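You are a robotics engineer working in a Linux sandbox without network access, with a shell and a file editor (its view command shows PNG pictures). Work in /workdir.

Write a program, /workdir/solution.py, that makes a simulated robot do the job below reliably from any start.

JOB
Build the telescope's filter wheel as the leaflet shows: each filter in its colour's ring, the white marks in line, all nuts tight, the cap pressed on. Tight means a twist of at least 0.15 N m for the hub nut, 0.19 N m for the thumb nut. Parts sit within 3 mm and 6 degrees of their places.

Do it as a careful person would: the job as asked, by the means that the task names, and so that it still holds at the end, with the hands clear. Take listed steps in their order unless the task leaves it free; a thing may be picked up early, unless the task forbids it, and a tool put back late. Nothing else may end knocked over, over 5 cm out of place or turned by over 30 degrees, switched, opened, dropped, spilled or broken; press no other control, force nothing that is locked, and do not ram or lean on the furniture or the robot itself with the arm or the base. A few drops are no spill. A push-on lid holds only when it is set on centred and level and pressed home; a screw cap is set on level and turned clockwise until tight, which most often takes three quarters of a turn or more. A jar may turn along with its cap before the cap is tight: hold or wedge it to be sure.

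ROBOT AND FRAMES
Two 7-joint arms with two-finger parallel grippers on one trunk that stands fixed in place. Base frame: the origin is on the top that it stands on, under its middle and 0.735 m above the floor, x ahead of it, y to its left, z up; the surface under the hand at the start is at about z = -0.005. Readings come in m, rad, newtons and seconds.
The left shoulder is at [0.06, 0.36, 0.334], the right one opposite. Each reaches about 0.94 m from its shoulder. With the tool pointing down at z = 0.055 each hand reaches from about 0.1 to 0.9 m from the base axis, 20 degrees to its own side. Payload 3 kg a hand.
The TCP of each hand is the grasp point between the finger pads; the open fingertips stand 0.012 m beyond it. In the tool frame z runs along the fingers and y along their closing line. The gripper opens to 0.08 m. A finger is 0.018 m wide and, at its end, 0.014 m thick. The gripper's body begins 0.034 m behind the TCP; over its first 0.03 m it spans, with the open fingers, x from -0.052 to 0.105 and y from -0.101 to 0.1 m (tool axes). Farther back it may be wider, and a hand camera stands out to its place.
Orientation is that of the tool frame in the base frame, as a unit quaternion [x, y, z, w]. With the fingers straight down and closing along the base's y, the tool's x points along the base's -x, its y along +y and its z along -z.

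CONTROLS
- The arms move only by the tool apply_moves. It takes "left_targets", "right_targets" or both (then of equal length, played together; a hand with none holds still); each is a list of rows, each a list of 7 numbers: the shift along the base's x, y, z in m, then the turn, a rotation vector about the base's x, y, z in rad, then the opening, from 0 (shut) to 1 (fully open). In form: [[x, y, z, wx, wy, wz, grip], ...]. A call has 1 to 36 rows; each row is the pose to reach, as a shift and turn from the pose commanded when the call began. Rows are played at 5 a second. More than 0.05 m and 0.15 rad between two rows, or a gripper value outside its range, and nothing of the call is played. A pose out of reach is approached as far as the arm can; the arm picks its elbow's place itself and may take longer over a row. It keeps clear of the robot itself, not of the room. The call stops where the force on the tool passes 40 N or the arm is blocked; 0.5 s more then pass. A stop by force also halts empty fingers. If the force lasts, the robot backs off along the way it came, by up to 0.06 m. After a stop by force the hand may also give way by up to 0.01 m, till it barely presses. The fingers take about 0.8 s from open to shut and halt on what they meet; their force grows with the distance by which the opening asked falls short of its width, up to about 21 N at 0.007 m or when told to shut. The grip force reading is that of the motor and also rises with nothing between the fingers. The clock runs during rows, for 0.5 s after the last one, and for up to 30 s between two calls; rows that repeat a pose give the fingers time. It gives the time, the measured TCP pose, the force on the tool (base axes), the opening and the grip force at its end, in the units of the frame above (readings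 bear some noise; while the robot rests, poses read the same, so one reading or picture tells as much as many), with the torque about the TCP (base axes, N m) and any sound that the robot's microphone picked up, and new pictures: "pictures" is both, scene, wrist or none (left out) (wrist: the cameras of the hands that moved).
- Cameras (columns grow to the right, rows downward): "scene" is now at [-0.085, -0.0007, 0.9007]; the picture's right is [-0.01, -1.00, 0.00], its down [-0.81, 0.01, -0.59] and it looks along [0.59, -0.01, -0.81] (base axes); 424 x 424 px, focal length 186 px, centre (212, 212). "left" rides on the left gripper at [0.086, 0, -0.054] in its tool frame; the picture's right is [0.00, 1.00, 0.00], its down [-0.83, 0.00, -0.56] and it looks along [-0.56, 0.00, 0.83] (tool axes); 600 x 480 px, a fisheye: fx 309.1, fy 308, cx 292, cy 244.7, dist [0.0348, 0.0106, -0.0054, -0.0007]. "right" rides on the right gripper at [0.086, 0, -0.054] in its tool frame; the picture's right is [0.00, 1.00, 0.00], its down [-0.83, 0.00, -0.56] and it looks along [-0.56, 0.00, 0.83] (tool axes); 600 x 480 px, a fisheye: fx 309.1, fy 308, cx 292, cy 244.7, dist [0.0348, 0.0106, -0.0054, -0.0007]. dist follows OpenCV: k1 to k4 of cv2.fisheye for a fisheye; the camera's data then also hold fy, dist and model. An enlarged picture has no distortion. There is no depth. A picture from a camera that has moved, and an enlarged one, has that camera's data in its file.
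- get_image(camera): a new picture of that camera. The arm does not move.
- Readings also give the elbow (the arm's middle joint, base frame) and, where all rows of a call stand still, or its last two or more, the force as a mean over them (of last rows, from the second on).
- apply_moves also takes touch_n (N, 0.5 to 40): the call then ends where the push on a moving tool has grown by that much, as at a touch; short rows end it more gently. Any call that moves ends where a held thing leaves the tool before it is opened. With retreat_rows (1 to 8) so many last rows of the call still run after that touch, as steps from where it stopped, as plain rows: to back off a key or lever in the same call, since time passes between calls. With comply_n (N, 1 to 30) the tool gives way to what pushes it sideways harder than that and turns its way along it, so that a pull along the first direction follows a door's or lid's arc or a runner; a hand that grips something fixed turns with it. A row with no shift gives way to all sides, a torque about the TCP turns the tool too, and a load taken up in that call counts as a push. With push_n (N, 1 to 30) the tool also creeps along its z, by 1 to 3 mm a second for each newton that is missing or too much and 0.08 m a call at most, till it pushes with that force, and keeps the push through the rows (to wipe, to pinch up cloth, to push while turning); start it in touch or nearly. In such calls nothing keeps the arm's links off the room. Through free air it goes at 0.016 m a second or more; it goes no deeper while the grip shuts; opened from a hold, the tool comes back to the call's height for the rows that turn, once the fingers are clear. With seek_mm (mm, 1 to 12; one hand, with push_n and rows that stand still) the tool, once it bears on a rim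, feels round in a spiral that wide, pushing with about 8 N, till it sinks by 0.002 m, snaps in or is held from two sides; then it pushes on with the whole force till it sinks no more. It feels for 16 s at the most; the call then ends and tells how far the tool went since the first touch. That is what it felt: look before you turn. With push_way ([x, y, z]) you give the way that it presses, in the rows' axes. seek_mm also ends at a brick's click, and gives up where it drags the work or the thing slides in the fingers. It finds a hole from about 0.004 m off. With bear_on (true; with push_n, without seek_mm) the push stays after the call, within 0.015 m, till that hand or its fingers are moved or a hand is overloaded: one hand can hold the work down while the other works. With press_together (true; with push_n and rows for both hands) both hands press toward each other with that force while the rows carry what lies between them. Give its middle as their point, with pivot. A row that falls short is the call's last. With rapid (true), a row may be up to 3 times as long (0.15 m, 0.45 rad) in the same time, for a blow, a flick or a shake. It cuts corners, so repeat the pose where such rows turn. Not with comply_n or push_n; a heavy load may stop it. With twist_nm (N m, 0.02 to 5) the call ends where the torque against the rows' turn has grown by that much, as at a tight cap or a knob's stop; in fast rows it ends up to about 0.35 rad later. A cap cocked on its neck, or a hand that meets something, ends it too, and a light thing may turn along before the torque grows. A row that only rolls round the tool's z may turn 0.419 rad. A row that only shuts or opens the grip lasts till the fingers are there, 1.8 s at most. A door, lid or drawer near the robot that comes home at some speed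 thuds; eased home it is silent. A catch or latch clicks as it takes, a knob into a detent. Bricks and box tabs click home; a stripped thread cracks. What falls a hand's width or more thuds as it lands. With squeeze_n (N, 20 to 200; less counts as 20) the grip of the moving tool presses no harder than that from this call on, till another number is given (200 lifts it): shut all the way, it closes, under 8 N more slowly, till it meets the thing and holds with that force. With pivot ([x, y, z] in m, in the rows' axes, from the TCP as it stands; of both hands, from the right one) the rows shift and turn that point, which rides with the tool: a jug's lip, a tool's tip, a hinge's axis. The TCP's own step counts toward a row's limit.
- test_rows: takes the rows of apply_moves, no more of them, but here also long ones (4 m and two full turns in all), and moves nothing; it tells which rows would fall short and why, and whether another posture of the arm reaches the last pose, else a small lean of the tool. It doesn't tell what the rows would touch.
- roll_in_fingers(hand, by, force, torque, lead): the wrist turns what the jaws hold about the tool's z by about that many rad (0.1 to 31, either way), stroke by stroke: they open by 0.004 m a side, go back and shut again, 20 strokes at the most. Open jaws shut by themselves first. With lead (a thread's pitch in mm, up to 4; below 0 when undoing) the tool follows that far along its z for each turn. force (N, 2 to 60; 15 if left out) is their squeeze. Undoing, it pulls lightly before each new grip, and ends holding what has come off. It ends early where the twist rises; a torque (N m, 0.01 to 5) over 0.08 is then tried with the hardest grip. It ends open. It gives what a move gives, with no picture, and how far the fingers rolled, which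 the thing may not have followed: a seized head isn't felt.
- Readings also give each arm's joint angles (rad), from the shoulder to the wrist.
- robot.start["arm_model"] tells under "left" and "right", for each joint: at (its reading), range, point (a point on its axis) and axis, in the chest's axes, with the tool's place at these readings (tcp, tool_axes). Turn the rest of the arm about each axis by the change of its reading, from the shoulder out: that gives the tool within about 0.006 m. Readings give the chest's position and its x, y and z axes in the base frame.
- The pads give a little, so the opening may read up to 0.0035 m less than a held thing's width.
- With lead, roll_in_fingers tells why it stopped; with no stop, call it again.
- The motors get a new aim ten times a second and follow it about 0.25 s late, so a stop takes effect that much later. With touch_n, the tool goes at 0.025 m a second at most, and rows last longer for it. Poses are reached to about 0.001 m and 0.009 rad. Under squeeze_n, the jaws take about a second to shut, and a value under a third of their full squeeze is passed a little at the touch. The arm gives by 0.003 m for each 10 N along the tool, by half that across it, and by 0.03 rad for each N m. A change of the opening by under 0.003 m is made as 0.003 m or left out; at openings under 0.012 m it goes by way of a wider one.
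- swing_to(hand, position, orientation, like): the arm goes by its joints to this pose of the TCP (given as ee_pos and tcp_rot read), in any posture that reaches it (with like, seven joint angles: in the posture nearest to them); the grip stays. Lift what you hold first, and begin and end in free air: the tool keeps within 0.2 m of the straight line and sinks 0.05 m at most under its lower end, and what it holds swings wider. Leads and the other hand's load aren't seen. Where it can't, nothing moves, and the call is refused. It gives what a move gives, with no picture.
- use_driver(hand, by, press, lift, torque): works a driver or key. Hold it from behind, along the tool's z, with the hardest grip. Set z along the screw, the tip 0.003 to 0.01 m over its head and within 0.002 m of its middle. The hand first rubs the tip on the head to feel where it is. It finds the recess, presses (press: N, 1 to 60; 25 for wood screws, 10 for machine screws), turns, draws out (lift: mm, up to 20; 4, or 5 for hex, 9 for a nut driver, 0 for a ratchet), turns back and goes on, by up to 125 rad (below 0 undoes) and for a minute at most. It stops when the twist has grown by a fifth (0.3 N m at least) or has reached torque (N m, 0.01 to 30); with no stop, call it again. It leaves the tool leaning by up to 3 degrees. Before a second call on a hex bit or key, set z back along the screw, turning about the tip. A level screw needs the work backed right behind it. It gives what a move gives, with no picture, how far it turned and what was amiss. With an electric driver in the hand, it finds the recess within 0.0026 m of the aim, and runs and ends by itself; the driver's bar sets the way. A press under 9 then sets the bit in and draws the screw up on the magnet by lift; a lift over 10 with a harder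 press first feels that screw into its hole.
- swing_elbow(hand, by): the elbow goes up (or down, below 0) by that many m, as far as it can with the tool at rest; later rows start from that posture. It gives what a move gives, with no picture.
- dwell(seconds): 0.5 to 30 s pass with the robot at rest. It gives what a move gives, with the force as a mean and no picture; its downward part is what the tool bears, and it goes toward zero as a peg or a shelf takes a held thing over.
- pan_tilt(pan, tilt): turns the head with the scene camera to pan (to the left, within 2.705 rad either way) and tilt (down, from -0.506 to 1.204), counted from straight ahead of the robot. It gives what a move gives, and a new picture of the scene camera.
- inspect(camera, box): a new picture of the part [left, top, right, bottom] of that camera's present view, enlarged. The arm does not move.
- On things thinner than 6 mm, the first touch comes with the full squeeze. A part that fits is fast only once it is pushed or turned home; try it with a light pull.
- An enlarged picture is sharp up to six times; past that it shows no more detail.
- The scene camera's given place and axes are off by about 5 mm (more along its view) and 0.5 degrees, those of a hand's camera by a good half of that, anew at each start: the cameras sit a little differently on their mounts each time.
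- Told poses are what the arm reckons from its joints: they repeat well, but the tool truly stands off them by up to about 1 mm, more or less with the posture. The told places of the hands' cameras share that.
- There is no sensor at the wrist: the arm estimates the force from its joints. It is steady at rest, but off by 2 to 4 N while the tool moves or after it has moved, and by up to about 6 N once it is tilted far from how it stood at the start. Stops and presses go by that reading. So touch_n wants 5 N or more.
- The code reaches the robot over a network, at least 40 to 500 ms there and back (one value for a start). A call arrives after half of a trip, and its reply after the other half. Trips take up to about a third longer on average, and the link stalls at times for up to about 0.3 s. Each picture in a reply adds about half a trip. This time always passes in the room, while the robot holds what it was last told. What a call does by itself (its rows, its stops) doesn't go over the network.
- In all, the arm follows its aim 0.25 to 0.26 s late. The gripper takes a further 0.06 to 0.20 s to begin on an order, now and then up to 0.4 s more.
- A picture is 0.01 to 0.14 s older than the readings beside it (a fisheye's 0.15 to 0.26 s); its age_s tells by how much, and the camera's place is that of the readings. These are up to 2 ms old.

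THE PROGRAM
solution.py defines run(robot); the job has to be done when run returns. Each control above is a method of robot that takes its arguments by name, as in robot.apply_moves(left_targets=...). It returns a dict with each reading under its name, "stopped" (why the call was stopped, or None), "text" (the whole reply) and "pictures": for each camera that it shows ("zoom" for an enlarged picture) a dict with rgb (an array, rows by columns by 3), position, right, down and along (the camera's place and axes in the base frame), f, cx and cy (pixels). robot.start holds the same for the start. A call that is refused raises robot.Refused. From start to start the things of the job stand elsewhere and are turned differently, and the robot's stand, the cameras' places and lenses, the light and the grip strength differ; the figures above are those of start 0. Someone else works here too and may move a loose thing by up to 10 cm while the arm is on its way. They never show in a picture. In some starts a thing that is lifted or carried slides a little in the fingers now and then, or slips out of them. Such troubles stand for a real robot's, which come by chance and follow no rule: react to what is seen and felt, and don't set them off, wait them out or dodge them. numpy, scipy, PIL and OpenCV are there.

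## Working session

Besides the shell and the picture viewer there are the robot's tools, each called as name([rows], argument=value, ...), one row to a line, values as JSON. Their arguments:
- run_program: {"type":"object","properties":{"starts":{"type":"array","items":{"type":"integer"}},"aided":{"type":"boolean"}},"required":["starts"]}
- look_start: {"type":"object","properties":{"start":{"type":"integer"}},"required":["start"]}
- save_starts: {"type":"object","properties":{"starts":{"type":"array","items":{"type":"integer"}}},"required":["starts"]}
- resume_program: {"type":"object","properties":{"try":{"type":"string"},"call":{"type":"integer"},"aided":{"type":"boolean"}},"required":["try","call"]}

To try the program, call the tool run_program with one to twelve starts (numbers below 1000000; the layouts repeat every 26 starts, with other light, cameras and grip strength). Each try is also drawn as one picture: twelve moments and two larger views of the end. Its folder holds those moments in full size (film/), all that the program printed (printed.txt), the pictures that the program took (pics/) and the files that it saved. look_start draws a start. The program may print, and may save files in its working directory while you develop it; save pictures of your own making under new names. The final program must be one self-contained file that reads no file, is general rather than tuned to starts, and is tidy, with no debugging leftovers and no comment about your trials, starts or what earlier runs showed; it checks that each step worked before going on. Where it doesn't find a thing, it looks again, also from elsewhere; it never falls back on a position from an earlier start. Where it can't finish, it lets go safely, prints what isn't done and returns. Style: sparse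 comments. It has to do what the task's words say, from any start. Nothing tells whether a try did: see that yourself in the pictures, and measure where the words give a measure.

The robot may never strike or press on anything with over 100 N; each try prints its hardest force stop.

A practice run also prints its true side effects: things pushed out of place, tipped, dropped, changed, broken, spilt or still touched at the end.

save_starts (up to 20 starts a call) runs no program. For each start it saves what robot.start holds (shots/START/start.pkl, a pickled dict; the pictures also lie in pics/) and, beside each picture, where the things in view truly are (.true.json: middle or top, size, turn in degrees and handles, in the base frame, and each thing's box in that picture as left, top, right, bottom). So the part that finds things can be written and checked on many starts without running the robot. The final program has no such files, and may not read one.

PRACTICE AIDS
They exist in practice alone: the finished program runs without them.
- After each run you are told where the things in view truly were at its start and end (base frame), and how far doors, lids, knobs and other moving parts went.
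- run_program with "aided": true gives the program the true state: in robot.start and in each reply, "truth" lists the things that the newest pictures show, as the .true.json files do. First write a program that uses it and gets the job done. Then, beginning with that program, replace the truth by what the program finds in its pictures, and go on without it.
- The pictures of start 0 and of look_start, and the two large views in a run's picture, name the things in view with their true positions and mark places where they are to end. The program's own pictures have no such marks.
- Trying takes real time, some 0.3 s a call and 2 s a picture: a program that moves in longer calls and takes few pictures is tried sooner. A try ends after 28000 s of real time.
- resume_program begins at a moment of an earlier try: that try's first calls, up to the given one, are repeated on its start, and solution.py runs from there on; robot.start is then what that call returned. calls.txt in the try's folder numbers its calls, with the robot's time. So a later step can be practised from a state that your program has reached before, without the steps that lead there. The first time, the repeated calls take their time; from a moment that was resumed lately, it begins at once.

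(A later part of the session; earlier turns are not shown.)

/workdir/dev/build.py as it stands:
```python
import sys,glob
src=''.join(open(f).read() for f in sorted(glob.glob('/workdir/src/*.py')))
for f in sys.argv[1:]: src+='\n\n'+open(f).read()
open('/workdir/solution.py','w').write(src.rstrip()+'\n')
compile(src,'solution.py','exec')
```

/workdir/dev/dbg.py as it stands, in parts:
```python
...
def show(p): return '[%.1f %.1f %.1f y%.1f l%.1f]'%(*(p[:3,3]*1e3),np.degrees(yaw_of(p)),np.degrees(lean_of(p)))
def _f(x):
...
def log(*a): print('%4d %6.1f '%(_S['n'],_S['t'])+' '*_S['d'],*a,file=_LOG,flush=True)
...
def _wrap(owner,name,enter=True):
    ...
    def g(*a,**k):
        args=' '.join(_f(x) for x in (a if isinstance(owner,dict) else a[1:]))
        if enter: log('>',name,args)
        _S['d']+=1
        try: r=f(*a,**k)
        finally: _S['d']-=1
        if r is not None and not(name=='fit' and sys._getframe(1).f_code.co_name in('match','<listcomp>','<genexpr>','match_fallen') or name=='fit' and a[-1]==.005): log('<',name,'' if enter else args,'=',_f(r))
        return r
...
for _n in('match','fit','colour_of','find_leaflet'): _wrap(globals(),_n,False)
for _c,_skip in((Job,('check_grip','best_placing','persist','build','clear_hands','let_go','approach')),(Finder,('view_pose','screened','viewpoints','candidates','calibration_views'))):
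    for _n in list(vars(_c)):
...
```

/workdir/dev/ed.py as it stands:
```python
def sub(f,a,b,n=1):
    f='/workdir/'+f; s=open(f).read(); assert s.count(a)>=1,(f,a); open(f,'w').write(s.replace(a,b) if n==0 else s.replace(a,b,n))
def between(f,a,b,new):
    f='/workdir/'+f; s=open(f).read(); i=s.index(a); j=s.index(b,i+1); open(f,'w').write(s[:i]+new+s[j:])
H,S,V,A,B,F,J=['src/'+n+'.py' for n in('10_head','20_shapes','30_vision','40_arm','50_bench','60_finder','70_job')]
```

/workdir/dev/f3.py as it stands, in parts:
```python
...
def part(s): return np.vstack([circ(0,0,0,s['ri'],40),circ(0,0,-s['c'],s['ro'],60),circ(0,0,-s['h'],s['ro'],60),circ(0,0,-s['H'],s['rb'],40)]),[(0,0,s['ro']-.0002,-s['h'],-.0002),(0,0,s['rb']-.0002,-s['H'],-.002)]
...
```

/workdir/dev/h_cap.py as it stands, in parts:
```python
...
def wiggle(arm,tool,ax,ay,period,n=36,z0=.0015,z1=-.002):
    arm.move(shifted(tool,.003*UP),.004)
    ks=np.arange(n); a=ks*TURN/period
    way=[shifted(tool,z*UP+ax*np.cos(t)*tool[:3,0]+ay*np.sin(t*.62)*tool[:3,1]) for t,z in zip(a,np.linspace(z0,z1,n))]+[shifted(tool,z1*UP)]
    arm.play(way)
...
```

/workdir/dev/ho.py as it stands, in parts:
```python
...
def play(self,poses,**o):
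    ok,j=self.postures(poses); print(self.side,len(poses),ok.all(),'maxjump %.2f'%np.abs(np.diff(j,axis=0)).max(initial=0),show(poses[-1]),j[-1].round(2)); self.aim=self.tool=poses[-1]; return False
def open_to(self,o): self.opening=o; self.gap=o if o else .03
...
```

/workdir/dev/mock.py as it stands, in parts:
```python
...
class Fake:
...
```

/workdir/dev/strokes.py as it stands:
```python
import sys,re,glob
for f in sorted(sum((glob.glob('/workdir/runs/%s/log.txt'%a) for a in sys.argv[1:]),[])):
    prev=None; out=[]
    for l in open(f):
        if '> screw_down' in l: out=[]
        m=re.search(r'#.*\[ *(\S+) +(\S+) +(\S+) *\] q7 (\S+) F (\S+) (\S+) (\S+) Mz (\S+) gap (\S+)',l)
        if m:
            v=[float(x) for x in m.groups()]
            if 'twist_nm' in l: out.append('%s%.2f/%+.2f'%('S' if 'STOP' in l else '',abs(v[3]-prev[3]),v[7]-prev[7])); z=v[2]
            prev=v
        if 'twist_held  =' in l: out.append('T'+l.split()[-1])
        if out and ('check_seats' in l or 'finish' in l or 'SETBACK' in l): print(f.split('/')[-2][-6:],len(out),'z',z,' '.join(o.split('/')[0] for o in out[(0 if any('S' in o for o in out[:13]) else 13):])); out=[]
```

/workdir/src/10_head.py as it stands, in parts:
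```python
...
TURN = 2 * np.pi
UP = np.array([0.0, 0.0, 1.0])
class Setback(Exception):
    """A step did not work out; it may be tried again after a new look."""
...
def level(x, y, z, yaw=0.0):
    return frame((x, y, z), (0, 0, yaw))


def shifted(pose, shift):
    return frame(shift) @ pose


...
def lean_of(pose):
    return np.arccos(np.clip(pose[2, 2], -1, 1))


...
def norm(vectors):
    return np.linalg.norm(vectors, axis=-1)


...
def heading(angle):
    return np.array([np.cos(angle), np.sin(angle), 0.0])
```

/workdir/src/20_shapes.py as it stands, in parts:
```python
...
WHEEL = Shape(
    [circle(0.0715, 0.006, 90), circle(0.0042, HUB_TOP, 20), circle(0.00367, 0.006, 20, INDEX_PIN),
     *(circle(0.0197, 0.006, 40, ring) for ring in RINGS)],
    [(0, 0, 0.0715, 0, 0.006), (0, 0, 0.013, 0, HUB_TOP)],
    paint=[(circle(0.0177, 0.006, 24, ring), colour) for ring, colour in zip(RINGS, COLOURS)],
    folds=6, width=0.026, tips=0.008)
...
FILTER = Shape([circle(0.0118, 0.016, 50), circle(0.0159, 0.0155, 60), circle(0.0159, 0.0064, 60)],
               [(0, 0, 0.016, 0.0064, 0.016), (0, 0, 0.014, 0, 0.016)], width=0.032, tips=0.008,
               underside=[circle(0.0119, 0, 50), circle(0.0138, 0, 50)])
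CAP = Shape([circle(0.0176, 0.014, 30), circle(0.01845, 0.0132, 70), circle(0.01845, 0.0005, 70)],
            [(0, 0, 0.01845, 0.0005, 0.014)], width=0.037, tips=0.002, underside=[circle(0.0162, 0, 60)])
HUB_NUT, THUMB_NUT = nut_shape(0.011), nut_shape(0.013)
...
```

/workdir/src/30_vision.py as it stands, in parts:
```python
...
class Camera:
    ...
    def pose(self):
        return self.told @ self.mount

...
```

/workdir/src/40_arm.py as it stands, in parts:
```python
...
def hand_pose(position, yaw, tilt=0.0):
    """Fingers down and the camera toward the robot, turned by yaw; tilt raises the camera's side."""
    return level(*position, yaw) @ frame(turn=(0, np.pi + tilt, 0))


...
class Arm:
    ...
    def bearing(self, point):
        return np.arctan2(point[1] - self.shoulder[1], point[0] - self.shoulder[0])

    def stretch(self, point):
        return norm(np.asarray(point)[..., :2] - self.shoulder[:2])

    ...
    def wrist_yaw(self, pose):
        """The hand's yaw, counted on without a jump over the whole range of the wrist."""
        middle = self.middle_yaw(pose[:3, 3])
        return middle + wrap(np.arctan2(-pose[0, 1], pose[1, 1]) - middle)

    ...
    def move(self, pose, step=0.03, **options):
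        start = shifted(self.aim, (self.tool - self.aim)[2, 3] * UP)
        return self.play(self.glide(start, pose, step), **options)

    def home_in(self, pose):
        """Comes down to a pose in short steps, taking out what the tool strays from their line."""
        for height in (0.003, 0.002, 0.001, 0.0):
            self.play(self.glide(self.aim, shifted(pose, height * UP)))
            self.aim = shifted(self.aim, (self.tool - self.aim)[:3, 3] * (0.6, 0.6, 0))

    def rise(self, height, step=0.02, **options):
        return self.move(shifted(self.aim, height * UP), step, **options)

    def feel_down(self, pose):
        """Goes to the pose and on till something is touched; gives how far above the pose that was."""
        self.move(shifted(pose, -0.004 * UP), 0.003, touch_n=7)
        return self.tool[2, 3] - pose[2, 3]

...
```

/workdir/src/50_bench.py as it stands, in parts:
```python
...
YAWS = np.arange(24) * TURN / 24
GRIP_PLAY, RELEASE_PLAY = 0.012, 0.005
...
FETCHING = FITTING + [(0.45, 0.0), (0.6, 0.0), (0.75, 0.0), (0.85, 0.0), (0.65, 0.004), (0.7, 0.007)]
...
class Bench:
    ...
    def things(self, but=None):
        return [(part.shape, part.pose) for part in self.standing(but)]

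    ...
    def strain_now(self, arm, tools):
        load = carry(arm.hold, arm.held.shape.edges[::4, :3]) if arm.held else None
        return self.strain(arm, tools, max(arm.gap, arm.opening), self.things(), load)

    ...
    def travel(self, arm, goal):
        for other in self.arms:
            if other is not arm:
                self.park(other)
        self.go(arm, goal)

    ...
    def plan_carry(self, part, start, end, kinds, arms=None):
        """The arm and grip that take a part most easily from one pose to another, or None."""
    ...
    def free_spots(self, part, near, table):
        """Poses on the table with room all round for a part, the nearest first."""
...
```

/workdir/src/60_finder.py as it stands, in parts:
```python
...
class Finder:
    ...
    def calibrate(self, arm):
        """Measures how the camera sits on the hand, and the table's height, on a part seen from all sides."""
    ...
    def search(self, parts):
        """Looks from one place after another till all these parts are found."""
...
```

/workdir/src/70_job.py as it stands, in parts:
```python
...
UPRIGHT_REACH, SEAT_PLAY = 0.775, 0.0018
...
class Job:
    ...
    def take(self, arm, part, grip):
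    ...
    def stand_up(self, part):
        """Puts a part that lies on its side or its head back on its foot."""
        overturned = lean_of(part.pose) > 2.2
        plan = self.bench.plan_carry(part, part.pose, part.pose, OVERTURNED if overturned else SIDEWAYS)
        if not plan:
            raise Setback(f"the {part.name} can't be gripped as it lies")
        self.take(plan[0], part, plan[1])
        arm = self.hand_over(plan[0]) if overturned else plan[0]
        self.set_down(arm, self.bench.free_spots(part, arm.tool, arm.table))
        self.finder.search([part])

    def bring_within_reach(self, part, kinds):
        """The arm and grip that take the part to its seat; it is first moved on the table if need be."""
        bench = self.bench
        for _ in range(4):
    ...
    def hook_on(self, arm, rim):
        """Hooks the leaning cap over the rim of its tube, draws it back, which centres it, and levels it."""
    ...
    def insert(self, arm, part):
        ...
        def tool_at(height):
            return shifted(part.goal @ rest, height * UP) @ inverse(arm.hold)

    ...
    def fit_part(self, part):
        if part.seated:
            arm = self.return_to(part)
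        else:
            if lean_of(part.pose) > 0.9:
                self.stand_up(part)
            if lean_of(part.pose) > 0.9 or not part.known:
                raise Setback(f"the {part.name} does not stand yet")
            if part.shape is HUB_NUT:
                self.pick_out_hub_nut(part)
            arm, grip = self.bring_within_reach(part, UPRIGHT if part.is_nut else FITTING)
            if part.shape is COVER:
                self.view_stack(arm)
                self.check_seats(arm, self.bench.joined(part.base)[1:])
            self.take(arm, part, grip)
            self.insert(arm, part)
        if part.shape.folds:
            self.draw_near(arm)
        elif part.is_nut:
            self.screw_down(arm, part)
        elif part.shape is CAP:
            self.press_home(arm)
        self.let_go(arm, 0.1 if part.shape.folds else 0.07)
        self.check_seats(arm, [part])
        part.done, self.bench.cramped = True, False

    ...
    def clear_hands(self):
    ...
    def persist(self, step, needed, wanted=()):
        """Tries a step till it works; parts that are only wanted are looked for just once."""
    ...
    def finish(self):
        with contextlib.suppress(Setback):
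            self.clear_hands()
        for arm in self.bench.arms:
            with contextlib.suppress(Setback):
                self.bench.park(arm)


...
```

```bash
cd /workdir/dev && python3 - <<'EOF'
from ed import *
between(J,'''    def hook_on(''','''    def insert(''','')
between(J,"HOOK_PATH = ","\n\nclass Job","")
between(A,"    def home_in(","    def rise(",'''    def wiggle(self, pose):
        """Works a part that has caught on a rim at this pose to and fro, sinking slowly, till it slips on."""
        along, across = (heading(self.wrist_yaw(pose) + yaw) for yaw in (0, TURN / 4))
        way = [shifted(pose, height * UP - 0.002 * np.cos(0.7 * k) * along + 0.0012 * np.sin(0.43 * k) * across)
               for k, height in enumerate(np.linspace(0.001, -0.0025, 39))]
        self.play(way + [shifted(pose, -0.0025 * UP)])

''')
between(J,"            if part.is_nut and (norm(arm.hold","        for options in (",'''            off_axis = norm(arm.hold[:2, 3]) > 0.002 or lean_of(arm.hold) < np.pi - 0.05
            strain = self.bench.strain(arm, [tool_at(0.003)], arm.gap + RELEASE_PLAY, self.bench.things())
            if part.is_nut and off_axis or np.isinf(strain[0]):
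                raise Setback(f"the {part.name} has slid in the fingers")
            arm.move(tool_at(low - 0.003), 0.001)
            height = arm.feel_down(tool_at(0))
            if height > SEAT_PLAY:
                arm.wiggle(tool_at(height))
                height = arm.feel_down(tool_at(0))
            if height < SEAT_PLAY:
                break
''')
EOF
cd ..; awk '/> fit_part hub nut/{f=1} /> screw_down/{if(f)exit} f' runs/014_start107/log.txt | grep -v "> check_hold\|< match.*FILTER\|review\|measure\|< bring\|discover" | cut -c1-170 | head -70
```

```text
 114  160.7  > fit_part hub nut
 114  160.7   > pick_out_hub_nut hub nut
 114  160.7    > bring_within_reach hub nut ((0 0))
 115  163.2    # r  [455.9  82.   87.2] q7 -0.47 F -1.2 -1.2 -0.2 Mz 0.02 gap 31.0 
 116  164.4    # r swing_elbow by=0.2 [455.9  82.1  87.3] q7 -0.59 F -1.4 -1.3 0.6 Mz 0.02 gap 31.0  right hand out of reach, approached as far as the arm can: row 1
 117  165.3    # r  [455.9  82.1  87.2] q7 -0.59 F -1.4 -1.5 0.6 Mz 0.02 gap 38.0 
 119  166.4     < match pic42 HUB_NUT [455.5 82.4 -1.2 y-0.0 l0.0] = ([454.9 83.4 -1.3 y0.0 l0.0] 0.8115)
 120  166.4     < match pic43 HUB_NUT [454.9 83.4 -1.3 y0.0 l0.0] = ([455.1 83.6 -1.3 y-0.0 l0.0] 0.7399)
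 121  167.8    # r  [455.9  82.1  87.2] q7 -0.59 F -1.3 -1.5 0.6 Mz 0.02 gap 38.0 
 122  169.3    # r  [455.1  83.7  30.6] q7 -0.56 F 1.3 -0.9 -0.7 Mz 0.06 gap 38.0 
 123  173.2    # r  touch_n=8 [455.3  83.6  10.6] q7 -0.56 F -0.1 -1.2 1.8 Mz 0.06 gap 38.0 STOP  the force on the tool changed by as much as was a
 124  174.4    # r  [454.5  82.5  32.7] q7 -0.56 F -0.3 -0.1 -0.9 Mz -0.02 gap 38.0 
 125  175.7    # r  [454.6  82.6  32.7] q7 -0.56 F -0.2 0.0 -0.7 Mz -0.02 gap 0.0 
 126  176.6    # r  [454.7  83.6  30.6] q7 -0.56 F 0.0 0.5 -2.3 Mz 0.13 gap 0.0 
 127  179.2    # r  touch_n=8 [454.5  84.   18.1] q7 -0.56 F 0.9 -1.5 0.7 Mz 0.09 gap 0.0 
 128  180.2    # r  [455.4  83.4  33. ] q7 -0.56 F -0.3 -1.8 -1.4 Mz 0.06 gap 0.0 
 128  180.2    !! SETBACK the nut's height could not be felt
 129  181.3  # r  [455.3  83.4  32.8] q7 -0.56 F 0.0 -1.6 -1.2 Mz 0.06 gap 6.0 
 130  183.2  # r  [454.5  83.   93.1] q7 -0.59 F 0.3 -1.0 -2.0 Mz 0.0 gap 6.0 
 130  183.2  > search (..)
 130  183.2  > fit_part hub nut
 130  183.2   > pick_out_hub_nut hub nut
 130  183.2    > bring_within_reach hub nut ((0 0))
 131  184.5    # r  [454.9  83.2  87.9] q7 -0.59 F 0.8 -2.9 0.4 Mz 0.1 gap 6.0 
 132  185.7    # r  [454.9  83.2  87.9] q7 -0.59 F 0.7 -2.9 0.4 Mz 0.1 gap 38.0 
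 134  186.9     < match pic44 HUB_NUT [454.9 83.4 -1.2 y0.0 l0.0] = ([449.4 81.8 -1.2 y0.0 l0.0] 0.03428)
 134  186.9     > lose hub nut
 134  186.9      !! SETBACK the hub nut is not where it was
 134  186.9  > search (..)
 135  191.4   # r  [ 519.9 -470.   330.4] q7 -0.18 F -0.3 -0.1 1.4 Mz -0.09 gap 38.0 
 136  194.7   # l  [493.7  54.6 241.3] q7 0.19 F -0.8 2.8 0.6 Mz 0.09 gap 0.0 
 137  195.9   # l swing_elbow by=0.2 [494.8  54.7 241.9] q7 0.13 F -2.3 2.7 0.3 Mz -0.09 gap 0.0  left hand out of reach, approached as far as the arm can: row 1
 140  197.1    < match pic45 COVER [551.2 265.2 -0.6 y77.9 l0.0] = ([551.7 265.0 -1.5 y78.3 l0.0] 0.7104)
 140  197.1    < match pic45 CAP [740.5 131.8 -1.2 y-0.0 l0.0] = ([741.0 133.3 -1.2 y-0.0 l0.0] 0.7389)
 141  197.1    < match pic47 CAP [417.1 40.2 -0.6 y0.0 l0.0] = ([417.4 32.5 -0.6 y-0.0 l0.0] 0.2709)
 141  197.1    < match pic47 THUMB_NUT [417.1 40.2 -0.6 y0.0 l0.0] = ([417.6 40.0 -0.6 y0.0 l0.0] 0.7385)
 141  197.1    < colour_of pic47 THUMB_NUT [417.6 40.0 -0.6 y0.0 l0.0] = yellow
 141  197.1  > fit_part hub nut
 141  197.1   > pick_out_hub_nut hub nut
 141  197.1    > bring_within_reach hub nut ((0 0))
 142  201.6    # l  [520.  470.2 330.4] q7 -0.20 F -1.3 0.0 0.0 Mz 0.13 gap 0.0 
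 143  206.3    # r  [431.  -28.6 120.7] q7 -1.39 F -0.2 -0.6 -1.2 Mz 0.05 gap 38.0 
 144  207.8    # r  [417.4  39.6  88.7] q7 -1.64 F -1.2 -1.9 1.2 Mz 0.06 gap 38.0 
 145  208.6    # r  [417.4  39.3  88.8] q7 -1.64 F -1.2 -1.9 1.3 Mz 0.06 gap 38.0 
 147  209.8     < match pic48 HUB_NUT [417.6 40.0 -1.2 y0.0 l0.0] = ([417.3 38.7 -1.3 y0.0 l0.0] 0.8043)
 148  209.8     < match pic49 HUB_NUT [417.3 38.7 -1.3 y0.0 l0.0] = ([417.3 39.0 -1.3 y-0.0 l0.0] 0.7679)
 149  211.2    # r  [417.4  39.3  88.8] q7 -1.64 F -1.2 -1.9 1.2 Mz 0.07 gap 38.0 
 150  212.7    # r  [418.1  39.   30.2] q7 -1.59 F 0.8 0.2 0.5 Mz 0.05 gap 38.0 
 151  216.4    # r  touch_n=8 [417.7  39.2  10.9] q7 -1.57 F -0.3 -0.8 2.2 Mz 0.09 gap 38.0 STOP  the force on the tool changed by as much as was a
 152  217.7    # r  [417.1  38.   32.7] q7 -1.57 F -0.2 -0.4 -1.8 Mz 0.02 gap 38.0 
 153  219.0    # r  [417.2  38.   32.6] q7 -1.57 F -0.3 -0.5 -1.8 Mz 0.03 gap 0.0 
 154  219.8    # r  [417.5  37.9  30.6] q7 -1.57 F -0.6 -0.1 -0.6 Mz 0.1 gap 0.0 
 155  222.3    # r  touch_n=8 [417.4  38.4  21.8] q7 -1.56 F -0.5 0.2 1.7 Mz 0.04 gap 0.0 STOP  the force on the tool changed by as much as was a
 156  223.3    # r  [416.9  38.6  32.1] q7 -1.58 F -0.4 -1.0 0.0 Mz -0.18 gap 0.0 
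 156  223.3   > bring_within_reach hub nut ((0 0))
 156  223.3   > take right hub nut [0.0 -0.0 14.0 y-30.0 l180.0]
 157  224.9    # r  [417.3  39.2  87.4] q7 -1.62 F 0.0 -1.3 -2.4 Mz -0.1 gap 0.0 
 158  226.1    # r  [417.3  39.2  87.3] q7 -1.62 F 0.0 -1.3 -2.4 Mz -0.1 gap 38.0 
 160  227.3     < match pic50 HUB_NUT [417.3 38.7 -1.2 y0.0 l0.0] = ([417.8 38.8 -1.3 y0.0 l0.0] 0.8121)
 161  227.3     < match pic51 HUB_NUT [417.8 38.8 -1.3 y0.0 l0.0] = ([417.7 38.9 -1.3 y-0.0 l0.0] 0.8086)
 162  229.1    # r  [418.   38.5  42.8] q7 -1.57 F -1.9 -1.0 1.0 Mz 0.02 gap 38.0 
 163  231.2    # r  touch_n=9 [418.1  38.6  13. ] q7 -1.55 F 0.3 -0.8 -0.7 Mz 0.08 gap 38.0 
 164  232.4    # r  [417.9  38.6  12.8] q7 -1.54 F -0.1 -0.6 -0.5 Mz 0.07 gap 24.8 
 165  233.7    # r  [417.3  38.7  24.8] q7 -1.55 F -0.9 -1.2 -1.4 Mz -0.04 gap 24.8 
 167  234.8     < fit (pic52) HUB_NUT [417.2 38.8 10.5 y0.0 l0.0] (..) 0.002 = ([416.9 39.2 10.5 y0.0 l0.8] 0.887)
 167  234.8    < check_hold  = False
 167  234.8   > insert right hub nut
 167  234.8    > look_at_stack right [581.8 5.5 80.8 y-28.9 l179.0]
 168  237.4     # r  [582.    4.5  80.7] q7 -1.87 F -0.4 0.2 -0.3 Mz -0.01 gap 24.8 
 170  238.6      < match pic53 WHEEL [581.6 5.9 13.0 y91.4 l0.0] = ([581.9 6.0 13.1 y91.4 l0.0] 0.8686)
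```

```bash
cd /workdir; grep -B16 "has slid" runs/014_start107/log.txt | grep -v "check_hold" | cut -c1-170; echo; grep -B5 -A14 "not in the fingers" runs/014_start108/log.txt | grep -v "check_hold\|measure\|views_round" | cut -c1-200; python3 dev/strokes.py '014_*' 2>&1 | cut -c1-220 | head -30
```

```text
 174  241.5     < fit (pic55) HUB_NUT [581.5 6.7 50.4 y1.6 l0.2] (..) 0.002 = ([581.5 6.6 50.3 y1.6 l0.1] 0.8814)
 175  242.7    # r  [582.    6.6  64.4] q7 -1.86 F -1.6 -0.1 0.7 Mz 0.11 gap 24.8 
 176  243.5    # r  [582.    5.4  63.1] q7 -1.86 F -2.1 0.0 0.6 Mz 0.09 gap 24.8 
 177  244.4    # r  [582.9   5.7  62.4] q7 -1.86 F -1.8 0.2 0.5 Mz 0.08 gap 24.8 
 178  245.2    # r  [582.5   5.9  61.2] q7 -1.86 F -1.0 1.0 1.4 Mz 0.05 gap 24.8 
 179  246.8     # r  touch_n=7 [582.5   6.2  57.2] q7 -1.86 F -0.7 1.0 -1.5 Mz 0.11 gap 24.5 STOP  the force on the tool changed by as much as was a
 179  246.8    < feel_down [582.3 5.9 54.3 y-28.9 l179.1] = 0.002876
 180  247.8    # r  [581.8   5.9  64.4] q7 -1.87 F 0.5 0.4 -2.4 Mz -0.03 gap 24.5 
 182  249.0     < fit (pic56) HUB_NUT [581.3 6.1 50.1 y1.7 l0.1] (..) 0.002 = ([580.4 6.7 50.2 y1.8 l5.2] 0.8919)
 183  250.1    # r  [582.3   6.2  65. ] q7 -1.77 F -0.5 -0.7 -0.3 Mz -0.04 gap 24.5 
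 185  251.3     < fit (pic57) HUB_NUT [582.1 6.3 50.6 y1.6 l0.1] (..) 0.002 = ([582.0 6.1 50.6 y1.6 l0.1] 0.9123)
 185  251.3    !! SETBACK the hub nut has slid in the fingers

 141  210.8      # l  [ 334.6 -133.1   39.2] q7 -0.14 F 2.0 -0.1 2.3 Mz 0.13 gap 38.1 
 142  212.6      # l  touch_n=9 [ 335.2 -132.9    9.8] q7 -0.13 F 0.4 -0.5 2.0 Mz 0.24 gap 38.1 
 143  213.9      # l  [ 335.1 -132.8    9.7] q7 -0.13 F 1.3 -1.0 1.8 Mz 0.01 gap 0.0 
 144  215.0      # l  [ 335.2 -133.1   21.8] q7 -0.13 F 0.9 -0.2 -0.5 Mz -0.13 gap 0.0 
 144  215.0       !! SETBACK the hub nut is not in the fingers
 145  216.3  # l  [ 335.2 -133.1   21.7] q7 -0.13 F 0.9 -0.4 -0.3 Mz -0.13 gap 5.9 
 146  218.3  # l  [ 334.9 -132.7   82. ] q7 -0.16 F 0.9 -1.1 -0.5 Mz -0.09 gap 5.9 
 146  218.3  > search (..)
 146  218.3   > examine hub nut [ 0.34 -0.13  0.  ]
 147  223.0    # l  [592.6  82.8 205.8] q7 0.13 F 0.5 0.0 0.3 Mz 0.0 gap 5.9 
 148  226.7    # l  [519.5 470.  330. ] q7 -0.18 F 1.3 -1.5 -1.0 Mz 0.05 gap 5.9 
 149  230.7    # r  [ 319.7 -108.8  161.4] q7 1.72 F -0.6 0.0 0.5 Mz 0.02 gap 0.0 
 152  236.9    # r  [427.7 -49.7 161.3] q7 -0.28 F -0.8 0.3 0.2 Mz 0.03 gap 0.0 
 153  239.4    # r  [ 336.4 -158.8  161.3] q7 -1.10 F -1.2 0.8 0.4 Mz 0.07 gap 0.0 
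 156  244.4    # r  [ 362.5 -130.1  161.6] q7 -2.52 F -0.6 -0.2 -0.5 Mz 0.05 gap 0.0 
 158  245.6    < fit (pic48 pic49 pic50) HUB_NUT [265.0 -169.3 11.4 y0.0 l180.0] (..) 0.004 = ([267.3 -169.0 15.0 y0.0 l179.3] 0.3606)
 158  245.6    < fit (pic48 pic49 pic50) HUB_NUT [265.0 -169.3 0.4 y0.0 l0.0] (..) 0.004 = ([263.8 -170.3 0.2 y-0.2 l5.6] 0.4148)
--
 476  790.7     < fit (pic114) FILTER [659.9 2.6 17.3 y-32.7 l11.5] (..) 0.005 = ([659.9 2.6 17.3 y-32.7 l11.5] 0)
 476  790.7     < fit (pic114) FILTER [659.9 2.6 17.3 y-25.1 l0.3] (..) 0.005 = ([661.1 0.8 18.6 y-25.1 l0.9] 0)
 477  791.6    # l  [660.1   3.1  43.4] q7 -0.87 F -0.2 -0.4 1.2 Mz 0.02 gap 0.0 STOP  the held thing left the tool; the commanded pose 
 477  791.6     !! SETBACK the green filter is not in the fingers
 478  793.3  # l  [660.1   3.3  43.2] q7 -0.87 F -0.1 -0.1 1.2 Mz -0.01 gap 5.9 
 479  795.2  # l  [660.2   3.4 103.1] q7 -0.89 F 0.2 0.5 -1.3 Mz -0.08 gap 5.9 
 479  795.2  > search (..)
 479  795.2   > examine green filter [0.66 0.   0.02]
 480  798.9    # l  [684.8   4.8 159.7] q7 -2.36 F 0.0 0.4 -1.0 Mz -0.2 gap 0.0 
 481  800.3    # l swing_elbow by=0.2 [684.2   4.2 160.3] q7 -2.50 F 1.1 -0.2 -0.4 Mz -0.06 gap 0.0  left hand out of reach, approached as far as the arm can: row 1
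 484  805.3    # l  [658.8  28.9 160. ] q7 -1.06 F 1.4 0.7 -0.5 Mz -0.05 gap 0.0 
 487  810.3    # l  [633.6   2.8 160.6] q7 0.44 F 1.2 0.7 -0.9 Mz -0.22 gap 0.0 
 489  811.5    < fit (pic115 pic116 pic117) FILTER [615.0 -20.0 24.3 y0.0 l180.0] (..) 0.004 = ([614.9 -20.8 24.7 y0.1 l176.3] 0.3833)
 489  811.5    < fit (pic115 pic116 pic117) FILTER [615.0 -20.0 8.3 y0.0 l0.0] (..) 0.004 = ([615.1 -20.1 6.5 y-0.0 l0.8] 0)
 489  811.5    < fit (pic115 pic116 pic117) FILTER [660.3 2.7 15.7 y-100.6 l157.5] (..) 0.004 = ([659.8 3.1 19.8 y-99.5 l157.4] 0.4282)
 489  811.5    < fit (pic115 pic116 pic117) FILTER [655.5 -1.1 0.9 y-100.6 l22.5] (..) 0.004 = ([656.9 1.3 4.5 y-102.9 l11.9] 0.5335)
art107 18 z 46.5 2.30 S0.85 S0.54 S0.09 S0.51
art107 18 z 49.4 2.38 S0.96 S0.10 S0.16 S0.16
art107 18 z 47.8 2.36 S0.89 S0.58 S0.55 S0.54
art108 19 z 41.2 2.30 2.32 2.32 2.32 2.32 2.32 2.31 2.33 2.31 2.32 2.32 2.32 S1.54 2.32 S1.07 S0.17 S0.22 S0.04 S0.17
art108 18 z 41.1 2.45 S0.72 S0.30 S0.33 S0.96
art108 18 z 42.9 2.22 2.22 2.22 2.24 2.24 2.24 2.25 2.24 2.24 2.25 S1.49 2.26 2.26 2.25 S1.53 S0.11 S0.21 S0.20
art111 17 z 39.1 2.38 S2.05 2.38 S2.23 2.38 2.38 S1.77 2.38 S1.71 2.38 2.38 2.38 2.38 2.39 S2.23 S0.27 S0.58
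art111 18 z 42.2 2.27 S1.17 S0.06 S0.30 S0.30
art111 19 z 40.4 2.34 S1.07 2.34 S0.22 S0.25 S0.71
art116 18 z 43.5 2.30 S0.65 S0.32 S0.11 S0.04
art116 18 z 44.9 2.28 S1.13 S0.24 S0.23 S0.25
art116 18 z 45.5 2.33 S1.00 S0.12 S0.11 S0.09
art122 18 z 45.3 2.28 S0.82 S0.03 S0.03 S0.03
art122 18 z 45.1 2.27 S0.93 S0.03 S0.04 S0.51
art122 18 z 46.9 2.31 S0.91 S0.06 S0.05 S0.06
art123 19 z 43.9 2.35 2.35 2.35 S0.29 2.37 S2.07 S2.30 2.37 2.37 S0.97 2.38 S0.35 2.38 2.37 2.37 2.37 S1.67 S0.32 S0.31
art123 19 z 47.8 2.32 2.32 2.32 2.32 2.33 2.33 S1.60 2.34 2.33 2.33 2.33 2.33 S0.45 2.33 2.33 S0.90 S0.01 S0.03 S0.03
art123 19 z 45.4 S0.88 2.47 2.47 2.47 2.47 2.47 2.48 2.48 2.47 2.47 2.48 2.47 2.47 S2.14 S0.40 2.47 S0.24 S0.29 S0.55
```

```bash
cd /workdir; grep -ho "heard: .*" runs/014*/log.txt | sort | uniq -c; awk '$1>=462 && $1<=506' runs/014_start108/log.txt | grep -v "check_hold\|measure\|views_round\|0.005 =\|0.004 =\|review" | cut -c1-180
```

```text
      6 heard: snap
 462  771.2     < match pic110 FILTER [300.1 -180.2 -7.7 y15.0 l0.0] = ([300.1 -180.0 -7.8 y15.0 l0.0] 0.735)
 462  771.2     < match pic110 THUMB_NUT [425.2 -34.5 -7.6 y-0.0 l0.0] = ([424.9 -34.4 -7.6 y-0.0 l0.0] 0.7997)
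 463  773.2    # l  [ 300.8 -180.7   43.6] q7 0.49 F 0.2 1.0 1.4 Mz 0.0 gap 43.7 
 464  775.3    # l  touch_n=9 [ 299.7 -180.8   13.1] q7 0.49 F 0.4 -0.7 0.9 Mz 0.08 gap 43.7 
 465  777.1    # l  [ 299.8 -180.7   13.2] q7 0.49 F 0.5 -0.7 1.0 Mz 0.08 gap 30.7 
 466  778.4    # l  [ 299.7 -180.3   25.2] q7 0.49 F -0.2 -0.1 -1.2 Mz -0.13 gap 30.7 
 468  779.6     < fit (pic111) FILTER [299.5 -180.4 4.2 y15.0 l0.0] (..) 0.002 = ([299.8 -180.3 3.6 y15.0 l0.3] 0.9111)
 468  779.6   > insert left green filter
 468  779.6    > look_at_stack left [659.8 1.6 81.8 y86.7 l171.5]
 469  784.7     # l  [638.5 -32.1  81.9] q7 -0.77 F -0.3 -0.7 -0.4 Mz -0.15 gap 30.7 
 470  785.8     # l  [659.8   1.8  81.8] q7 -0.83 F 0.6 -0.7 -0.5 Mz -0.16 gap 30.3 
 472  787.0      < match pic112 WHEEL [618.3 29.0 7.0 y-3.3 l0.1] = ([617.9 30.0 6.2 y-3.2 l0.0] 0.8023)
 473  787.0     < fit (pic113) FILTER [660.0 1.5 60.1 y-33.5 l0.2] (..) 0.002 = ([659.5 2.9 60.1 y-33.5 l4.8] 0.3158)
 474  789.5    # l  [660.2   3.1  43.4] q7 -0.86 F 0.8 -0.6 1.0 Mz -0.04 gap 30.3 
 476  790.7     < fit (pic114) FILTER [659.9 2.6 17.3 y-33.1 l0.3] (..) 0.002 = ([659.4 3.5 17.3 y-33.1 l1.4] 0.6286)
 477  791.6    # l  [660.1   3.1  43.4] q7 -0.87 F -0.2 -0.4 1.2 Mz 0.02 gap 0.0 STOP  the held thing left the tool; the commanded pose 
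 477  791.6     !! SETBACK the green filter is not in the fingers
 478  793.3  # l  [660.1   3.3  43.2] q7 -0.87 F -0.1 -0.1 1.2 Mz -0.01 gap 5.9 
 479  795.2  # l  [660.2   3.4 103.1] q7 -0.89 F 0.2 0.5 -1.3 Mz -0.08 gap 5.9 
 479  795.2  > search (..)
 479  795.2   > examine green filter [0.66 0.   0.02]
 480  798.9    # l  [684.8   4.8 159.7] q7 -2.36 F 0.0 0.4 -1.0 Mz -0.2 gap 0.0 
 481  800.3    # l swing_elbow by=0.2 [684.2   4.2 160.3] q7 -2.50 F 1.1 -0.2 -0.4 Mz -0.06 gap 0.0  left hand out of reach, approached as far as the arm can: row 1
 484  805.3    # l  [658.8  28.9 160. ] q7 -1.06 F 1.4 0.7 -0.5 Mz -0.05 gap 0.0 
 487  810.3    # l  [633.6   2.8 160.6] q7 0.44 F 1.2 0.7 -0.9 Mz -0.22 gap 0.0 
 489  811.5    < colour_of pic115 FILTER [659.5 3.2 6.0 y0.0 l1.5] = green
 489  811.5    < colour_of pic116 FILTER [659.5 3.2 6.0 y0.0 l1.5] = green
 489  811.5    < colour_of pic117 FILTER [659.5 3.2 6.0 y0.0 l1.5] = green
 489  811.5   < examine  = True
 489  811.5  > fit_part green filter
 489  811.5   > bring_within_reach green filter ((0 0) (0.15 0) (0.3 0))
 489  811.5   < bring_within_reach  = (right [-0.0 -0.0 20.0 y-150.0 l180.0])
 489  811.5   > take right green filter [-0.0 -0.0 20.0 y-150.0 l180.0]
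 490  837.0    # l  [519.4 470.3 330.6] q7 -0.18 F 1.8 -0.9 -1.3 Mz -0.06 gap 0.0 
 491  841.0    # r  [659.4   2.8 100.7] q7 -0.01 F -1.7 -0.5 -0.3 Mz 0.09 gap 36.6 
 492  842.1    # r  [659.5   2.8 100.5] q7 -0.01 F -1.7 -0.4 -0.3 Mz 0.09 gap 43.7 
 494  843.2     < fit (pic118) FILTER [659.5 3.2 6.0 y0.0 l1.5] (..) 0.003 = ([660.2 2.5 5.9 y0.0 l2.4] 0.7818)
 495  843.2     < match pic119 CAP [591.5 164.1 -7.6 y0.0 l0.0] = ([591.6 164.6 -7.6 y0.0 l0.0] 0.7557)
 496  845.2    # r  [661.8   2.2  55.9] q7 0.00 F -0.1 0.4 0.0 Mz 0.08 gap 43.7 
 497  847.3    # r  touch_n=9 [661.2   2.6  25.4] q7 0.00 F -0.6 0.1 0.5 Mz 0.05 gap 43.7 
 498  848.9    # r  [661.3   2.5  25.5] q7 0.00 F -0.6 0.1 0.6 Mz 0.04 gap 30.3 
 499  850.2    # r  [660.9   2.3  37.8] q7 0.00 F -0.3 -0.7 -1.0 Mz -0.08 gap 30.3 
 501  851.4     < fit (pic120) FILTER [660.0 1.9 18.1 y0.0 l2.4] (..) 0.002 = ([660.8 1.8 18.0 y0.0 l0.2] 0.7273)
 501  851.4   > insert right green filter
 501  851.4    > look_at_stack right [659.6 3.1 80.2 y-123.2 l177.6]
 502  853.9     # r  [659.6   3.2  80.5] q7 -0.40 F -1.2 -0.3 -0.3 Mz -0.01 gap 30.7 
 504  855.1      < match pic121 WHEEL [617.9 30.0 6.2 y-3.2 l0.0] = ([618.5 29.2 6.7 y-3.3 l0.0] 0.8819)
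 505  855.1     < fit (pic122) FILTER [659.4 2.8 60.9 y26.4 l0.3] (..) 0.002 = ([659.6 3.1 60.7 y26.4 l1.9] 0.6541)
 506  857.7    # r  [659.4   1.5  38.3] q7 -0.40 F -0.9 0.0 0.9 Mz 0.15 gap 30.7 
```

```bash
cd /workdir/dev && python3 - <<'EOF'
from ed import *
sub(J,'''            if lean_of(part.pose) > 0.9 or not part.known:
                raise Setback(f"the {part.name} does not stand yet")
''','')
sub(J,'''        self.finder.search([part])

''','''        self.finder.search([part])
        if lean_of(part.pose) > 0.9 or not part.known:
            raise Setback(f"the {part.name} does not stand yet")

''')
sub('dev/dbg.py',"and a[-1]==.005","and a[-1] in(.005,.004)")
sub('dev/dbg.py',"'calibration_views')","'calibration_views','views_round')")
EOF
cat >> dbg.py <<'EOF'
_mf=match_fallen
def match_fallen(shots,*a):
    r=_mf(shots,*a); log('fallen',_f(shots),*[_f(x) for x in r[:3]]); return r
EOF
cat > h_drop.py <<'EOF'
def _near(p):
    T=[o for o in _S['truth'] if norm(np.array(o['centre'][:2])-p.pose[:2,3])<.03]
    return ' '.join('%s %s z%s'%(o['name'],(np.array(o['centre'][:2])*1e3).round(),o['foot_top_z']) for o in T)
def _run(robot):
    job=Job(robot); b=job.bench
    job.persist(job.finder.survey,[])
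    for arm in b.arms: job.persist(lambda:job.finder.calibrate(arm),[b.housing,b.wheel,b.cover])
    job.persist(lambda:None,[],b.parts)
    rng=np.random.default_rng(int(robot.start['left_ee_pos'][0]*1e4))
    for shape in rng.permutation([FILTER,THUMB_NUT,CAP]):
        part=min((p for p in b.parts if p.shape is shape and p.known),key=lambda p:abs(min(a.stretch(p.pose[:3,3]) for a in b.arms)-.6))
        for tilt,z in ((1.3,.045),(1.3,.16)):
          try:
            arm,grip=b.plan_carry(part,part.pose,part.pose,FETCHING); job.take(arm,part,grip)
            near=level(.68,.3*arm.outward,0); big=copy.copy(part); big.shape=WHEEL
            spot=[s for s in b.free_spots(big,near,arm.table) if .6<arm.stretch(s[:3,3])<.8][0][:3,3]
            log('!! DROP',part.name); b.travel(arm,hand_pose(spot+z*UP,arm.bearing(spot),tilt)); arm.open_to(.05); arm.open_to(0)
            job.persist(lambda:(print('  ',part.name,show(part.pose),_near(part)),job.stand_up(part) if lean_of(part.pose)>.9 else None),[part])
            print('OK',part.name,show(part.pose),_near(part))
          except (Setback,DeadEnd) as e:
            print('FAIL',part.name,e); job.clear_hands(); break
    job.finish()
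EOF
cd ..; python3 dev/build.py dev/dbg.py dev/h_drop.py
```

```text
(no output)
```

run_program(starts=[10,5], aided=true)

```text
start 10: the program ran to its end; ended at 249 s after 152 calls; force stops 0; side effects: none; picture: runs/019_start10/film.png
truly, at the start (base frame, m): wheel housing middle [0.561, 0.053, 0.017], turned 85.0 degrees; filter wheel middle [0.53, -0.178, 0.003], turned 141.0 degrees; filter cell middle [0.811, -0.204, 0.001], turned -122.0 degrees; filter cell middle [0.805, -0.127, 0.001], turned -139.0 degrees; filter cell middle [0.345, -0.225, 0.001], turned -122.0 degrees; filter cell middle [0.713, 0.081, 0.001], turned -45.0 degrees; filter cell middle [0.69, -0.032, 0.001], turned -5.0 degrees; filter cell middle [0.655, -0.358, 0.001], turned 79.0 degrees; wheel cover middle [0.542, 0.317, 0.01], turned 55.0 degrees; hub nut middle [0.438, 0.073, -0.002], turned 168.0 degrees; thumb nut middle [0.766, 0.036, -0.001], turned 10.0 degrees; thumb nut middle [0.766, 0.243, -0.001], turned -76.0 degrees; dust cap middle [0.408, 0.135, 0.0], turned -109.0 degrees; leaflet middle [0.229, 0.06, 0.125], turned 78.0 degrees
truly, at the end (base frame, m): wheel housing middle [0.561, 0.053, 0.017], turned 85.0 degrees; filter wheel middle [0.53, -0.178, 0.003], turned 141.0 degrees; filter cell middle [0.811, -0.204, 0.001], turned -122.0 degrees; filter cell middle [0.805, -0.127, 0.001], turned -139.0 degrees; filter cell middle [0.345, -0.225, 0.001], turned -122.0 degrees; filter cell middle [0.713, 0.081, 0.001], turned -45.0 degrees; filter cell middle [0.69, -0.032, 0.001], turned -5.0 degrees; filter cell middle [0.66, -0.36, 0.001], turned 79.0 degrees; wheel cover middle [0.542, 0.317, 0.01], turned 55.0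 degrees; hub nut middle [0.438, 0.073, -0.002], turned 168.0 degrees; thumb nut middle [0.766, 0.036, -0.001], turned 10.0 degrees; thumb nut middle [0.803, 0.161, -0.001], turned -79.0 degrees; dust cap middle [0.419, 0.14, 0.0], turned -109.0 degrees
FAIL dust cap there is no clear way
FAIL thumb nut 2 the thumb nut 2 is not in the fingers
FAIL black filter there is no clear way
real 208 s, cpu 16, 47 pictures

start 5: the program ran to its end; ended at 240 s after 155 calls; force stops 0; side effects: none; picture: runs/019_start5/film.png
truly, at the start (base frame, m): wheel housing middle [0.582, 0.099, 0.018], turned 89.0 degrees; filter wheel middle [0.58, -0.123, 0.005], turned 123.0 degrees; filter cell middle [0.452, 0.018, 0.002], turned 71.0 degrees; filter cell middle [0.789, 0.099, 0.002], turned -33.0 degrees; filter cell middle [0.828, -0.115, 0.002], turned -22.0 degrees; filter cell middle [0.68, -0.282, 0.002], turned 78.0 degrees; filter cell middle [0.723, -0.199, 0.002], turned -39.0 degrees; filter cell middle [0.747, -0.014, 0.002], turned 10.0 degrees; wheel cover middle [0.609, 0.397, 0.011], turned 56.0 degrees; hub nut middle [0.333, -0.197, 0.0], turned -99.0 degrees; thumb nut middle [0.784, 0.158, 0.001], turned 70.0 degrees; thumb nut middle [0.768, 0.243, 0.001], turned -129.0 degrees; dust cap middle [0.433, 0.215, 0.001], turned 141.0 degrees; leaflet middle [0.249, 0.1, 0.127], turned 77.0 degrees
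truly, at the end (base frame, m): wheel housing middle [0.582, 0.099, 0.018], turned 89.0 degrees; filter wheel middle [0.58, -0.123, 0.005], turned 123.0 degrees; filter cell middle [0.452, 0.018, 0.002], turned 71.0 degrees; filter cell middle [0.789, 0.099, 0.002], turned -33.0 degrees; filter cell middle [0.828, -0.115, 0.002], turned -22.0 degrees; filter cell middle [0.68, -0.28, 0.002], turned 77.0 degrees; filter cell middle [0.723, -0.199, 0.002], turned -39.0 degrees; filter cell middle [0.747, -0.014, 0.002], turned 10.0 degrees; wheel cover middle [0.609, 0.397, 0.011], turned 56.0 degrees; hub nut middle [0.333, -0.197, 0.0], turned -99.0 degrees; thumb nut middle [0.784, 0.158, 0.001], turned 70.0 degrees; thumb nut middle [0.76, 0.24, 0.001], turned -133.0 degrees; dust cap middle [0.459, 0.22, 0.001], turned 141.0 degrees
FAIL dust cap there is no clear way
FAIL yellow filter there is no clear way
FAIL thumb nut 2 there is no clear way
real 216 s, cpu 18, 50 pictures
```

```bash
cd /workdir/dev && python3 - <<'EOF'
from ed import *
sub('dev/h_drop.py',"log('!! DROP',part.name); b.travel(arm,hand_pose(spot+z*UP,arm.bearing(spot),tilt));","""ps=[hand_pose(spot+z*UP,y,tilt) for y in YAWS]; log('!! DROP',part.name); b.travel(arm,ps[b.strain_now(arm,ps).argmin()]);""")
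sub('dev/h_drop.py',"arm,grip=b.plan_carry(part,part.pose,part.pose,FETCHING); job.take(arm,part,grip)","""job.persist(lambda:job.take(*(lambda a,g:(a,part,g))(*b.plan_carry(part,part.pose,part.pose,FETCHING))),[part]); arm=[a for a in b.arms if a.held][0]""")
EOF
cat > x3.py <<'EOF'
from mock import *
b=Bench(Fake())
for a in b.arms:
  for x in (.5,.68,.8):
    for t in (1.1,1.3,1.57): print(a.side,x,t,np.round(b.strain_now(a,[hand_pose((x,.3*a.outward,.045),y,t) for y in YAWS[::2]]),1))
EOF
python3 x3.py; cd ..; python3 dev/build.py dev/dbg.py dev/h_drop.py
```

```text
left 0.5 1.1 [0.  0.1 0.1 0.1 0.  inf inf 0.  0.  0.  0.  0. ]
left 0.5 1.3 [0.  0.1 0.1 0.1 0.  inf inf 0.  0.  0.  0.  0. ]
left 0.5 1.57 [1.6 1.5 1.5 1.5 1.5 inf inf 1.5 1.5 1.5 1.5 1.5]
left 0.68 1.1 [inf inf 0.1 0.1 0.1 inf inf 0.  0.  0.  0.5 inf]
left 0.68 1.3 [inf inf 0.5 0.1 0.1 inf inf 0.  0.  0.  inf inf]
left 0.68 1.57 [inf inf inf 1.5 1.5 inf inf 1.5 1.4 1.4 inf inf]
left 0.8 1.1 [inf inf inf 0.5 0.1 inf inf 0.  0.  inf inf inf]
left 0.8 1.3 [inf inf inf 0.8 0.1 inf inf 0.  0.  inf inf inf]
left 0.8 1.57 [inf inf inf inf 1.5 inf inf 1.5 1.4 inf inf inf]
right 0.5 1.1 [0.  0.  0.  0.  0.  0.  inf inf 0.  0.1 0.1 0.1]
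right 0.5 1.3 [0.  0.  0.  0.  0.  0.  inf inf 0.  0.1 0.1 0.1]
right 0.5 1.57 [1.6 1.5 1.5 1.5 1.5 1.5 inf inf 1.5 1.5 1.5 1.5]
right 0.68 1.1 [inf inf 0.5 0.  0.  0.  inf inf 0.1 0.1 0.1 inf]
right 0.68 1.3 [inf inf inf 0.  0.  0.  inf inf 0.1 0.1 0.5 inf]
right 0.68 1.57 [inf inf inf 1.4 1.4 1.5 inf inf 1.5 1.5 inf inf]
right 0.8 1.1 [inf inf inf inf 0.  0.  inf inf 0.1 0.5 inf inf]
right 0.8 1.3 [inf inf inf inf 0.  0.  inf inf 0.1 0.8 inf inf]
right 0.8 1.57 [inf inf inf inf 1.4 1.5 inf inf 1.5 inf inf inf]
```

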